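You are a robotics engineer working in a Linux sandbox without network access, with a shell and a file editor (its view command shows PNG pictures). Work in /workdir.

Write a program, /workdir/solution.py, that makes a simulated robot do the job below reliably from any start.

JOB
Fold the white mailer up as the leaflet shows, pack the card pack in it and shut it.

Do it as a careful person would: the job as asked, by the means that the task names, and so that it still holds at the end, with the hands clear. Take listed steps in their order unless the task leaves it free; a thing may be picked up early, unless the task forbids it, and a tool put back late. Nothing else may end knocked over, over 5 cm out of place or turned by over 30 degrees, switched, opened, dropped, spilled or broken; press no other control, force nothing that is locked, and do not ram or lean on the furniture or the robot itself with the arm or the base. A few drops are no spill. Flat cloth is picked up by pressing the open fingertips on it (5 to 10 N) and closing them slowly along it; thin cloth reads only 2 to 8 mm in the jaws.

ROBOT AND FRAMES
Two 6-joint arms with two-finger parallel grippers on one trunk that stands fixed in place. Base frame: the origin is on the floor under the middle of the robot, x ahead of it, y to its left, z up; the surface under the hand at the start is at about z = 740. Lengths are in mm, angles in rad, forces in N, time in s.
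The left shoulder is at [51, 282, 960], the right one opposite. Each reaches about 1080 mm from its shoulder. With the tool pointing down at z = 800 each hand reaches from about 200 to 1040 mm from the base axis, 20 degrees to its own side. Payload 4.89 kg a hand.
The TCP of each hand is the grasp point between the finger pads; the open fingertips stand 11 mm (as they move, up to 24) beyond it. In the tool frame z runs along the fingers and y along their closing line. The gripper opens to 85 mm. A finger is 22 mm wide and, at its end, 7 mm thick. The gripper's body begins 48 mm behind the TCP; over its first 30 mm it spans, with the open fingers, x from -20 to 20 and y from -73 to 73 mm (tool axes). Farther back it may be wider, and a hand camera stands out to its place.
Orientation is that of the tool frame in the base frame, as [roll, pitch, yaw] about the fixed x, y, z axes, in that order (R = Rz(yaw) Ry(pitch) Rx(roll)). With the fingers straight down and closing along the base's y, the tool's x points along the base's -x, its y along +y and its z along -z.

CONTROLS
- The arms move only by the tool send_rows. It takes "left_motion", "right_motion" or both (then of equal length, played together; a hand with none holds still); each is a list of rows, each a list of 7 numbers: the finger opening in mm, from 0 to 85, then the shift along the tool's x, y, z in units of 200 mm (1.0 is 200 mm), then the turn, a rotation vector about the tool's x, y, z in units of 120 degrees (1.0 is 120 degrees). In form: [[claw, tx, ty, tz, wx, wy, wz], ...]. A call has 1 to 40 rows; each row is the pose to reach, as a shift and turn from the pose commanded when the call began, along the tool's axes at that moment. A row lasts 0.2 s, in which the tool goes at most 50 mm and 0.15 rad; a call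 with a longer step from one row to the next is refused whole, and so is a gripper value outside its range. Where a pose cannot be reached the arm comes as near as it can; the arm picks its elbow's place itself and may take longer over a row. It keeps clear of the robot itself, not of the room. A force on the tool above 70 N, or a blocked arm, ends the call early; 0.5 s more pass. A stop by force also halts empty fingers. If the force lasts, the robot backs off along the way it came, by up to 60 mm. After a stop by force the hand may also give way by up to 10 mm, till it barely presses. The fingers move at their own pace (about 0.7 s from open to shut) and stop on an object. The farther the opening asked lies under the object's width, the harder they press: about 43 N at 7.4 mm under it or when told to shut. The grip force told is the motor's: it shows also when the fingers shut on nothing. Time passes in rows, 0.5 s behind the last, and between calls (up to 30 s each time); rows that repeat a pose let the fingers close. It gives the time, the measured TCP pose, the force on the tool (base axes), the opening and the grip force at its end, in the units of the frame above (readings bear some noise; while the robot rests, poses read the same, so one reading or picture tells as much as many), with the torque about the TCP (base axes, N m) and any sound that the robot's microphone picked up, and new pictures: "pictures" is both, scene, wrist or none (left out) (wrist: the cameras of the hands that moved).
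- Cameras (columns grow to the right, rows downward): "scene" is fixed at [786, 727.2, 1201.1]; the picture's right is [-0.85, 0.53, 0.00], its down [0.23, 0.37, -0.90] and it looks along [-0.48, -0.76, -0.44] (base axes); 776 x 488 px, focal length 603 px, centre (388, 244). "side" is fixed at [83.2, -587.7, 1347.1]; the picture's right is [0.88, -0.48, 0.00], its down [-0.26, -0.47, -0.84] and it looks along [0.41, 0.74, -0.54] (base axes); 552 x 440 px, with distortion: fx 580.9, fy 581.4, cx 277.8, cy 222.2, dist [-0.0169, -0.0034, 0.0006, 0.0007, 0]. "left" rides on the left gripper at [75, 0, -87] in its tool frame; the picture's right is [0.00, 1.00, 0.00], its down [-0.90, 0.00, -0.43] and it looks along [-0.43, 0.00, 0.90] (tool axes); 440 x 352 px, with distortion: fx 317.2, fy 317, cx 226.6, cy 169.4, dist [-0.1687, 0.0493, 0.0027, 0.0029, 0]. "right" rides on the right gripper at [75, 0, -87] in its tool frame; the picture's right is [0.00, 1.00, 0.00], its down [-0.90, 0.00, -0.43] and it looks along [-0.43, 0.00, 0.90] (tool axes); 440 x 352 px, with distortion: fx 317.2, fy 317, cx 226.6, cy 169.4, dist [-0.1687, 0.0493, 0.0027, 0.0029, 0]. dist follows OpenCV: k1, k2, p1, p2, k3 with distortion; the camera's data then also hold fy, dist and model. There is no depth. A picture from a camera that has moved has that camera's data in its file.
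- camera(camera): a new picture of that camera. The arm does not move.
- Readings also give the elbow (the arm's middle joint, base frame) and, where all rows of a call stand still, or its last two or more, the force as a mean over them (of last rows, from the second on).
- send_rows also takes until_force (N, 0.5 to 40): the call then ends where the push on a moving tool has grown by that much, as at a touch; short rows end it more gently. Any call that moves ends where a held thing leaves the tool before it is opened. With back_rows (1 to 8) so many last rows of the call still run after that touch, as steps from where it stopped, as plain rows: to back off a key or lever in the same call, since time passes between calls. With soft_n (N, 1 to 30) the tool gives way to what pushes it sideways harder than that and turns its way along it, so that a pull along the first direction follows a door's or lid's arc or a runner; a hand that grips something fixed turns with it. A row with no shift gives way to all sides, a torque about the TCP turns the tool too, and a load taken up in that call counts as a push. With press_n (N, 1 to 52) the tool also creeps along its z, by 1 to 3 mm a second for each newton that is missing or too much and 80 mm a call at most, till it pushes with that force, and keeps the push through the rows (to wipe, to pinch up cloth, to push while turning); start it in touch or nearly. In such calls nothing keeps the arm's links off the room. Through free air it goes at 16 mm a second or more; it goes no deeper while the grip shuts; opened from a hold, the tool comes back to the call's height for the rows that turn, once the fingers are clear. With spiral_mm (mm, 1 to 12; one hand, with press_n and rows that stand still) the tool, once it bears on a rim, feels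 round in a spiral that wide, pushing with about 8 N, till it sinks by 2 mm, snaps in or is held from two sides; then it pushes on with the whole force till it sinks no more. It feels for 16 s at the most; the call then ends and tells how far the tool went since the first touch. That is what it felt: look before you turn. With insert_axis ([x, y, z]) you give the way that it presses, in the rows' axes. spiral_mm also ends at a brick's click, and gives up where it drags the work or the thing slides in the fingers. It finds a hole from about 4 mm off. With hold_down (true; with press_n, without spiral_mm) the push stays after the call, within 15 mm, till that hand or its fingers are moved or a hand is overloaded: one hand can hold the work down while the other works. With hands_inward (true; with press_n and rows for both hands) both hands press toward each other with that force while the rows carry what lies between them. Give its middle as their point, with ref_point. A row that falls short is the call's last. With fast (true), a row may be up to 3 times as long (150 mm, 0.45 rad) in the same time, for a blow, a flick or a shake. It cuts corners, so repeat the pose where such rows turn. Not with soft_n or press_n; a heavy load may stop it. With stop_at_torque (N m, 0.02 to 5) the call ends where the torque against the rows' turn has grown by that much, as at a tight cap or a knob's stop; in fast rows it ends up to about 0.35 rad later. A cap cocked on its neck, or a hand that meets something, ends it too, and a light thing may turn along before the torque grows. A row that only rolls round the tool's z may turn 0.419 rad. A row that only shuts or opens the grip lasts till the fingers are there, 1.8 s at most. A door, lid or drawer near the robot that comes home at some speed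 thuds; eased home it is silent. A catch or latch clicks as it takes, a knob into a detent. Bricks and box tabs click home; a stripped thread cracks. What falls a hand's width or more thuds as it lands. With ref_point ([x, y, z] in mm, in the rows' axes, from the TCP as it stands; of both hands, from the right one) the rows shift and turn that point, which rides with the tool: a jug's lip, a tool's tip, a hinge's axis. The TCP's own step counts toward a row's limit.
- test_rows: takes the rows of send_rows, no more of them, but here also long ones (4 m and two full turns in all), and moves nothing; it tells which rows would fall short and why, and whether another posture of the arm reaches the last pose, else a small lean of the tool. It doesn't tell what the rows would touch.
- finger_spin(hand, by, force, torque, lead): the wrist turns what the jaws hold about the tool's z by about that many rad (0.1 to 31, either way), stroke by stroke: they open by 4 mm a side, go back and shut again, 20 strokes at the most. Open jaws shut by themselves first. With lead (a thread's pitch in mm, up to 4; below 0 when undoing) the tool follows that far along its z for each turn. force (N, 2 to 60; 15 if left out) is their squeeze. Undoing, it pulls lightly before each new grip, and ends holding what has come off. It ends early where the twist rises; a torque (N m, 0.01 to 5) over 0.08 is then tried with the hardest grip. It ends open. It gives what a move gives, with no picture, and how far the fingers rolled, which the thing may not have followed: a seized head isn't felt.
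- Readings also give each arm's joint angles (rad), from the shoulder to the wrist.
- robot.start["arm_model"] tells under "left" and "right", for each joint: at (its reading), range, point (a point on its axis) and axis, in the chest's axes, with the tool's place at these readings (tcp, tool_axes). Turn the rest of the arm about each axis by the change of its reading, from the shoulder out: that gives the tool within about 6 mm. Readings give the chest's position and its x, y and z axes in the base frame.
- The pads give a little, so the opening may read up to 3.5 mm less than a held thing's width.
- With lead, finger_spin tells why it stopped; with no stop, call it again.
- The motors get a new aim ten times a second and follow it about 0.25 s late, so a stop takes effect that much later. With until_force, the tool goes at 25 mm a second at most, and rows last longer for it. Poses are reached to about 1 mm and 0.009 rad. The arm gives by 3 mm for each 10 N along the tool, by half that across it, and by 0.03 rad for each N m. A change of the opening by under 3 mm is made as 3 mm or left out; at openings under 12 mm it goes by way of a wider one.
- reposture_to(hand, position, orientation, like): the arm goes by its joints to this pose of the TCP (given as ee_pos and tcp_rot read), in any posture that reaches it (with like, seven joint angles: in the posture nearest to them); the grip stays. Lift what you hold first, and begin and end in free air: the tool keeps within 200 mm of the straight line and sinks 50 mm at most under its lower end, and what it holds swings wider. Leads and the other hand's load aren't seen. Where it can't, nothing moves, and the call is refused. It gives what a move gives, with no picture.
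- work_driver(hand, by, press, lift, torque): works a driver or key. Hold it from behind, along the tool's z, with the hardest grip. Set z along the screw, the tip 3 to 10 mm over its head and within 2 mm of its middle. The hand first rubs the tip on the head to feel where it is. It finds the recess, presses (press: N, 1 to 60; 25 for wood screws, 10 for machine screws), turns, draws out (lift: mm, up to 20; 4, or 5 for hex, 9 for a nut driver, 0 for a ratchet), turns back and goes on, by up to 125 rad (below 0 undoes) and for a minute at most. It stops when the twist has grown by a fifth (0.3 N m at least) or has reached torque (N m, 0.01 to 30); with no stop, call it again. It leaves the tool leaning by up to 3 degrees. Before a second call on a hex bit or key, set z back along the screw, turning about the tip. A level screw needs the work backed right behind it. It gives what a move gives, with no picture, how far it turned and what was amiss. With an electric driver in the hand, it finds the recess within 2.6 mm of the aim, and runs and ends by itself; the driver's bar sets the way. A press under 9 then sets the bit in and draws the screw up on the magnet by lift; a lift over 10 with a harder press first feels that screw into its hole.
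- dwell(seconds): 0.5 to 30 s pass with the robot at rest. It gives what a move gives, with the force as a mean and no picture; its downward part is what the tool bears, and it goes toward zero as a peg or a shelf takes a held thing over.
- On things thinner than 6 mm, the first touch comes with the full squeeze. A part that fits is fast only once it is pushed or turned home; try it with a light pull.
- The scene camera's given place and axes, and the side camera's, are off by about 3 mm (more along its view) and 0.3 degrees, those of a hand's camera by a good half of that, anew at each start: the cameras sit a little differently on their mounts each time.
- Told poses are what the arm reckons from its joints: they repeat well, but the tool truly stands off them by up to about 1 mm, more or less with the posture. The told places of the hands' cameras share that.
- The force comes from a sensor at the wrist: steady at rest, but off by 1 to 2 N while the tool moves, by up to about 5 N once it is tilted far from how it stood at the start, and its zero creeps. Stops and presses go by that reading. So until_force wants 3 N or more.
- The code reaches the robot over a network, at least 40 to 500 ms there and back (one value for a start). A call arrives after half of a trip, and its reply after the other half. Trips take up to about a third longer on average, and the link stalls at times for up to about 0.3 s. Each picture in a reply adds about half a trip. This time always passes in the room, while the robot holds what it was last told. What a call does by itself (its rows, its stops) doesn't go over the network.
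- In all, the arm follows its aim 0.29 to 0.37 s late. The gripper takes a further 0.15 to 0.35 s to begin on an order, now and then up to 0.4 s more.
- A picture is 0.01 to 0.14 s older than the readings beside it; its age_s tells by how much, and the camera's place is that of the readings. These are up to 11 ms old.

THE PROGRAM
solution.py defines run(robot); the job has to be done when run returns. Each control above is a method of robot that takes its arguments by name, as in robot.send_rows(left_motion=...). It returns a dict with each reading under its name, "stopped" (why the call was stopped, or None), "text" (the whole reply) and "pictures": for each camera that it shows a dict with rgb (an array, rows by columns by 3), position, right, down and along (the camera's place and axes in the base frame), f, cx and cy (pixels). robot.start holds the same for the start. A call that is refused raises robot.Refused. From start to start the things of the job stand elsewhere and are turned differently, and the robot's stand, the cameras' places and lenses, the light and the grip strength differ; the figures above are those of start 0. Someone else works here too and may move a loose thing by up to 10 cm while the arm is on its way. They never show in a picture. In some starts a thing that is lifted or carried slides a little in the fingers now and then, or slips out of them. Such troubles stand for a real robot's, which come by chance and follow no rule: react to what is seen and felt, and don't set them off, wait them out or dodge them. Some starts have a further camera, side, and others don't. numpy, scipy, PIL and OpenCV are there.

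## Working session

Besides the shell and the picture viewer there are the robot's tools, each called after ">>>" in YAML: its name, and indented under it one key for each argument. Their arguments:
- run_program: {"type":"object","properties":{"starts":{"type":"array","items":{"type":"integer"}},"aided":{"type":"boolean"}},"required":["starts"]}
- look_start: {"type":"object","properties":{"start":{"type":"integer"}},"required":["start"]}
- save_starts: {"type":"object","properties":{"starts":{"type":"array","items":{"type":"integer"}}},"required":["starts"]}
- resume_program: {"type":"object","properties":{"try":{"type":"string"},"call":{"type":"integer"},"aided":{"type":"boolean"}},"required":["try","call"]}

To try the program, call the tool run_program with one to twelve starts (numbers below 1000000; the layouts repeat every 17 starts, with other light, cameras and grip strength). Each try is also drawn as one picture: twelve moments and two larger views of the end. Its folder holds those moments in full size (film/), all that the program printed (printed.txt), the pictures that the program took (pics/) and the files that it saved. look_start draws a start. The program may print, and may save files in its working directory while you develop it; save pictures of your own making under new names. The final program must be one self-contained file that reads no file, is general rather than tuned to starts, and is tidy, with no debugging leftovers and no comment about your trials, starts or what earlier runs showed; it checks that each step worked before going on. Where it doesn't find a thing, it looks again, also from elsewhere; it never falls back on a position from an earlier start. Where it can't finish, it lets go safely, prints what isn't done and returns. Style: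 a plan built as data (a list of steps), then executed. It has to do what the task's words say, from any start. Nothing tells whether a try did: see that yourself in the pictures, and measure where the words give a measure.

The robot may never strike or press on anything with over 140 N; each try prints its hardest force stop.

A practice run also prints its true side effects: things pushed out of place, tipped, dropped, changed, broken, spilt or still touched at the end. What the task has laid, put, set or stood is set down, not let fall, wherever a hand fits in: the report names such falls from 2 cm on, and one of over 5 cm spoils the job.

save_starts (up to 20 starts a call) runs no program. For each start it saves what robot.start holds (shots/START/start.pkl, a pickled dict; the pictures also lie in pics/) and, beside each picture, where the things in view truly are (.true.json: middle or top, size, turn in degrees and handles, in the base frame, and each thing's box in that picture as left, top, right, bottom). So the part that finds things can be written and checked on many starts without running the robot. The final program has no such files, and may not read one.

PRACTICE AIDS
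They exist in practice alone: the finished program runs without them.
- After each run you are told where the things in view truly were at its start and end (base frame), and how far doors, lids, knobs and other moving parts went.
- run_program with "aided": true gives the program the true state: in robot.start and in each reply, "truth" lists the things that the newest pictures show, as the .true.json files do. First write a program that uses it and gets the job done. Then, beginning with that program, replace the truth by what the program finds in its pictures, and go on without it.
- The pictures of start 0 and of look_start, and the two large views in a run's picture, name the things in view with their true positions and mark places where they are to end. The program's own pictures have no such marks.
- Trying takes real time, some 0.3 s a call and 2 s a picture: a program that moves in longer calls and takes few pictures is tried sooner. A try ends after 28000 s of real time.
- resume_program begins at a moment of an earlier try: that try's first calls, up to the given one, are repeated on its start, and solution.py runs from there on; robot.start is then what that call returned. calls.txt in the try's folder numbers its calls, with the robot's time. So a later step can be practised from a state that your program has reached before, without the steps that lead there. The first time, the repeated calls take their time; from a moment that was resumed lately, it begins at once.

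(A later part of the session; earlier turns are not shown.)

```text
truly, at the end (base frame, mm): white mailer middle [432.0, 145.0, 741.0], turned -91.0 degrees; card pack middle [430.0, 139.0, 754.0], turned 90.0 degrees; white mailer inside top [436.0, 145.0, 742.0], turned -91.0 degrees; white mailer left wall top middle [433.0, 229.0, 788.0], turned to 88.4 degrees (shut 90.0, open 0.0); white mailer right wall top middle [430.0, 61.0, 788.0], turned to 88.8 degrees (shut 90.0, open 0.0); white mailer left lid wing middle [431.0, 219.0, 771.0], turned to 101.4 degrees (shut 90.0, open 0.0); white mailer left outer wall middle [433.0, 231.0, 765.0], turned to 89.4 degrees (shut 90.0, open 0.0); white mailer left inner wall middle [433.0, 226.0, 765.0], turned to 90.7 degrees (shut 90.0, open 0.0); white mailer left front ear middle [404.0, 229.0, 763.0], turned to 89.4 degrees (shut 90.0, open 0.0); white mailer right front ear middle [400.0, 62.0, 763.0], turned to 89.4 degrees (shut 90.0, open 0.0); white mailer right lid wing middle [428.0, 71.0, 771.0], turned to 103.3 degrees (shut 90.0, open 0.0); white mailer left back ear middle [462.0, 228.0, 762.0], turned to 89.4 degrees (shut 90.0, open 0.0); white mailer right outer wall middle [430.0, 59.0, 765.0], turned to 89.4 degrees (shut 90.0, open 0.0); white mailer right inner wall middle [430.0, 64.0, 765.0], turned to 90.3 degrees (shut 90.0, open 0.0); white mailer lid middle [432.0, 145.0, 787.0], turned to 89.4 degrees (shut 90.0, open 0.0); white mailer tuck flap middle [382.0, 145.0, 766.0], turned to 90.1 degrees (shut 90.0, open 0.0)
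truly, parts that move: white mailer right lid wing turns from 90 (shut) to 0 (open) degrees: 0 at the start, 0 to 172 on the way, 103.3 at the end; white mailer right back ear turns from 90 (shut) to 0 (open) degrees: 0 at the start, -66.9 to 159 on the way, 89.4 at the end; white mailer left lid wing turns from 90 (shut) to 0 (open) degrees: 0 at the start, -0.6 to 170.9 on the way, 101.4 at the end; white mailer tuck flap turns from 90 (shut) to 0 (open) degrees: -0 at the start, -0 to 133.5 on the way, 90.1 at the end; white mailer lid turns from 90 (shut) to 0 (open) degrees: -0 at the start, -8.9 to 89.4 on the way, 89.4 at the end; white mailer right inner wall turns from 90 (shut) to 0 (open) degrees: 0 at the start, 0 to 105.2 on the way, 90.3 at the end; white mailer left back ear turns from 90 (shut) to 0 (open) degrees: 0 at the start, -66.9 to 160.7 on the way, 89.4 at the end; white mailer right wall top turns from 90 (shut) to 0 (open) degrees: -0 at the start, -0 to 88.9 on the way, 88.8 at the end
The mailer is folded, packed and shut.

start 8510: the program ran to its end; ended at 743 s after 285 calls; force stops 0; side effects: none; picture: runs/056_start8510/film.png
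truly, at the start (base frame, mm): white mailer middle [396.0, 278.0, 741.0], turned -69.0 degrees; card pack middle [420.0, -61.0, 752.0], turned 54.0 degrees; white mailer inside top [400.0, 280.0, 742.0], turned -69.0 degrees; mailer leaflet middle [758.0, 154.0, 873.0], turned -104.0 degrees; white mailer right inner wall middle [454.0, 129.0, 741.0], turned to 0.0 degrees (shut 90.0, open 0.0); white mailer right wall top middle [445.0, 152.0, 741.0], turned to -0.0 degrees (shut 90.0, open 0.0); white mailer right back ear middle [502.0, 207.0, 741.0], turned to 0.0 degrees (shut 90.0, open 0.0); white mailer right outer wall middle [435.0, 176.0, 741.0], turned to -0.0 degrees (shut 90.0, open 0.0); white mailer right lid wing middle [570.0, 244.0, 741.0], turned to 0.0 degrees (shut 90.0, open 0.0); white mailer right front ear middle [366.0, 154.0, 741.0], turned to -0.0 degrees (shut 90.0, open 0.0); white mailer left lid wing middle [502.0, 421.0, 741.0], turned to 0.0 degrees (shut 90.0, open 0.0); white mailer left back ear middle [426.0, 403.0, 741.0], turned to 0.0 degrees (shut 90.0, open 0.0); white mailer left inner wall middle [338.0, 428.0, 741.0], turned to 0.0 degrees (shut 90.0, open 0.0); white mailer tuck flap middle [599.0, 357.0, 741.0], turned to -0.0 degrees (shut 90.0, open 0.0); white mailer left wall top middle [347.0, 405.0, 741.0], turned to -0.0 degrees (shut 90.0, open 0.0); white mailer back wall middle [465.0, 305.0, 741.0], turned to -0.0 degrees (shut 90.0, open 0.0)
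truly, at the end (base frame, mm): white mailer middle [439.0, 234.0, 741.0], turned -92.0 degrees; white mailer inside top [443.0, 234.0, 742.0], turned -92.0 degrees; white mailer left wall top middle [441.0, 318.0, 788.0], turned to 93.7 degrees (shut 90.0, open 0.0); white mailer right wall top middle [436.0, 150.0, 788.0], turned to 89.0 degrees (shut 90.0, open 0.0); white mailer left lid wing middle [440.0, 308.0, 770.0], turned to 101.3 degrees (shut 90.0, open 0.0); white mailer left outer wall middle [442.0, 320.0, 765.0], turned to 89.4 degrees (shut 90.0, open 0.0); white mailer left inner wall middle [441.0, 315.0, 765.0], turned to 85.4 degrees (shut 90.0, open 0.0); white mailer left front ear middle [412.0, 319.0, 763.0], turned to 89.4 degrees (shut 90.0, open 0.0); white mailer right front ear middle [406.0, 152.0, 763.0], turned to 89.4 degrees (shut 90.0, open 0.0); white mailer right lid wing middle [435.0, 161.0, 770.0], turned to 103.3 degrees (shut 90.0, open 0.0); white mailer left back ear middle [470.0, 317.0, 762.0], turned to 89.4 degrees (shut 90.0, open 0.0); white mailer right outer wall middle [436.0, 148.0, 765.0], turned to 89.4 degrees (shut 90.0, open 0.0); white mailer right inner wall middle [436.0, 153.0, 765.0], turned to 90.1 degrees (shut 90.0, open 0.0); white mailer lid middle [439.0, 234.0, 786.0], turned to 90.8 degrees (shut 90.0, open 0.0); white mailer right back ear middle [465.0, 150.0, 762.0], turned to 89.4 degrees (shut 90.0, open 0.0); white mailer front wall middle [387.0, 236.0, 764.0], turned to 89.4 degrees (shut 90.0, open 0.0)
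truly, parts that move: white mailer right inner wall turns from 90 (shut) to 0 (open) degrees: 0 at the start, 0 to 107.2 on the way, 90.1 at the end; white mailer right wall top turns from 90 (shut) to 0 (open) degrees: -0 at the start, -0 to 90.7 on the way, 89 at the end; white mailer right back ear turns from 90 (shut) to 0 (open) degrees: 0 at the start, -66.7 to 157.6 on the way, 89.4 at the end; white mailer right outer wall turns from 90 (shut) to 0 (open) degrees: -0 at the start, -3 to 90.5 on the way, 89.4 at the end; white mailer right lid wing turns from 90 (shut) to 0 (open) degrees: 0 at the start, 0 to 172.1 on the way, 103.3 at the end; white mailer right front ear turns from 90 (shut) to 0 (open) degrees: -0 at the start, -24.4 to 159.1 on the way, 89.4 at the end; white mailer left lid wing turns from 90 (shut) to 0 (open) degrees: 0 at the start, 0 to 170.8 on the way, 101.3 at the end; white mailer left back ear turns from 90 (shut) to 0 (open) degrees: 0 at the start, -66.7 to 162.6 on the way, 89.4 at the end
The mailer is folded, packed and shut.
```

```bash
cd /workdir; cp solution.py tmp/solution_056.py; cmp solution.py runs/056_start104/solution.py && echo same; python3 - <<'E'
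import glob,cv2,numpy as np,os
rows=[]
def crop(f,box=(110,40,340,290)):
    im=cv2.imread(f).astype(np.float32); im=np.clip(255*(im/np.percentile(im,99.7))**0.8,0,255).astype(np.uint8)
    return im[box[1]:box[3],box[0]:box[2]]
for s in (950,8510):
    L=sorted(glob.glob(f'runs/056_start{s}/pics/*left.png')); R=sorted(glob.glob(f'runs/056_start{s}/pics/*right.png'))
    print(s,[os.path.basename(f) for f in L[-5:]],[os.path.basename(f) for f in R[-6:]])
    rows.append(np.hstack([crop(f) for f in (L[-3],R[-3],L[-2],L[-1],R[-1])]))
R=sorted(glob.glob('runs/056_start2563/pics/*right.png')); print([os.path.basename(f) for f in R[-14:]])
cv2.imwrite('tmp/a.png',cv2.resize(np.vstack(rows),None,fx=1.3,fy=1.3,interpolation=cv2.INTER_CUBIC))
cv2.imwrite('tmp/b.png',np.vstack([np.hstack([cv2.resize(crop(f,(0,0,440,352)),None,fx=.65,fy=.65) for f in fs]) for fs in (R[-12:-8],R[-8:-4])]))
E
```

```text
same
950 ['203_left.png', '228_left.png', '257_left.png', '265_left.png', '283_left.png'] ['213_right.png', '229_right.png', '234_right.png', '258_right.png', '266_right.png', '284_right.png']
8510 ['250_left.png', '274_left.png', '303_left.png', '311_left.png', '329_left.png'] ['259_right.png', '275_right.png', '280_right.png', '304_right.png', '312_right.png', '330_right.png']
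['138_right.png', '145_right.png', '170_right.png', '202_right.png', '209_right.png', '211_right.png', '220_right.png', '227_right.png', '229_right.png', '245_right.png', '250_right.png', '274_right.png', '282_right.png', '300_right.png']
```

View /workdir/tmp/a.png

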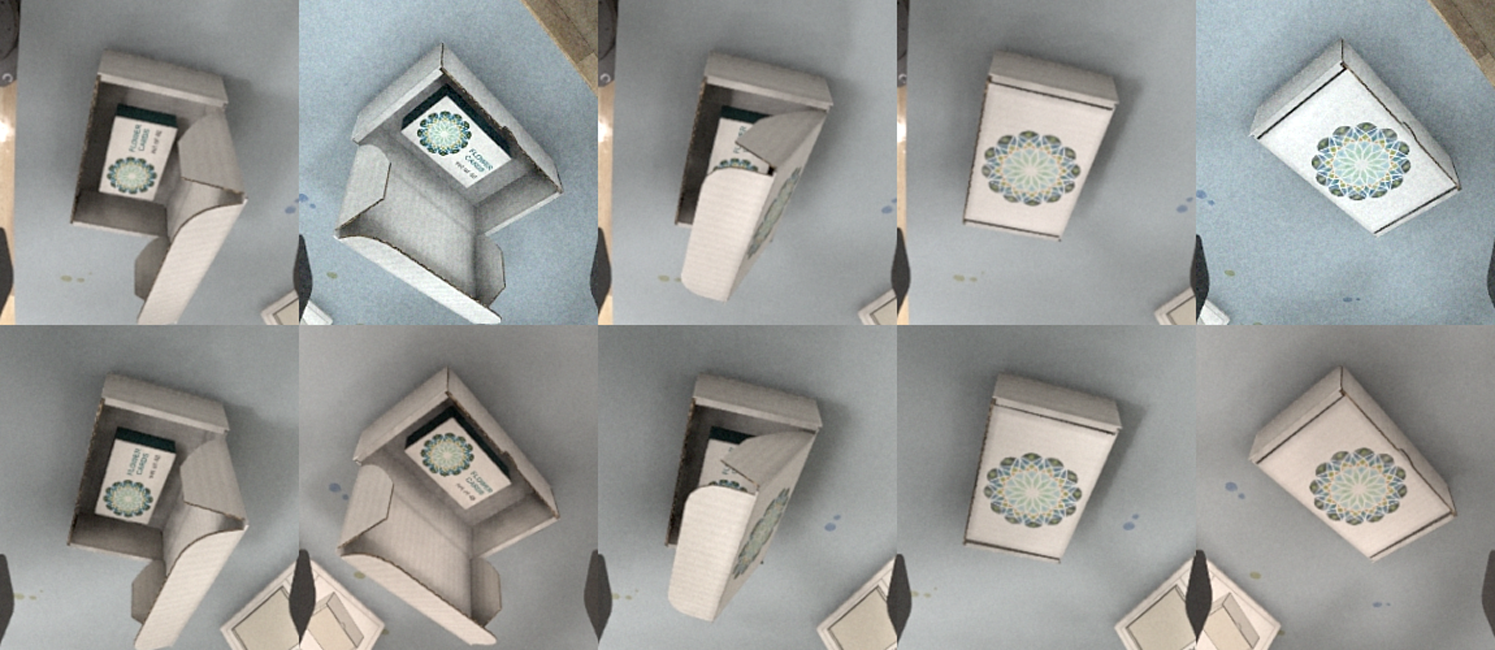

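View /workdir/tmp/b.png

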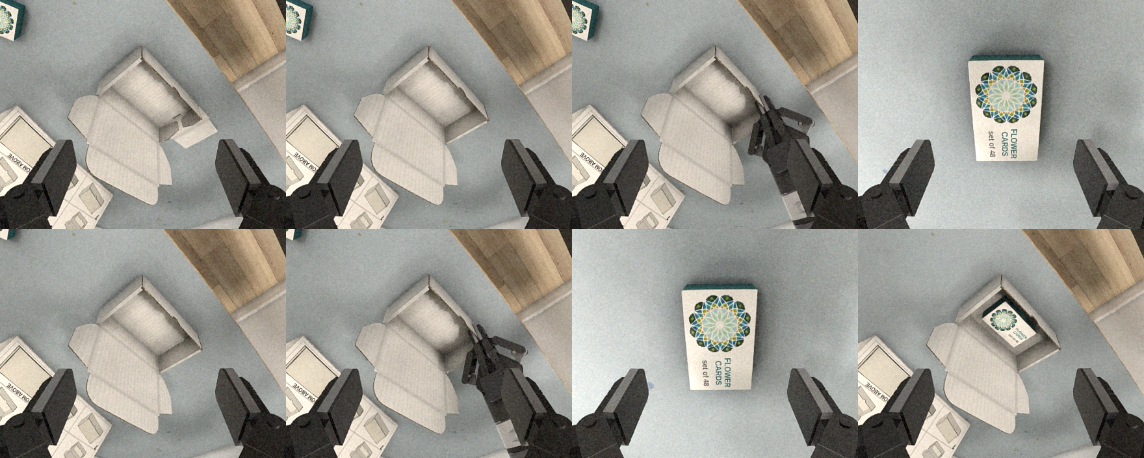

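```bash
cd /workdir && cmp solution.py tmp/solution_056.py && echo same && python3 -m py_compile solution.py && wc solution.py && grep -nE "open\(|pickle|truth|imwrite|np\.load|np\.save" solution.py | head
```

```text
same
 1213  7412 56666 solution.py
```

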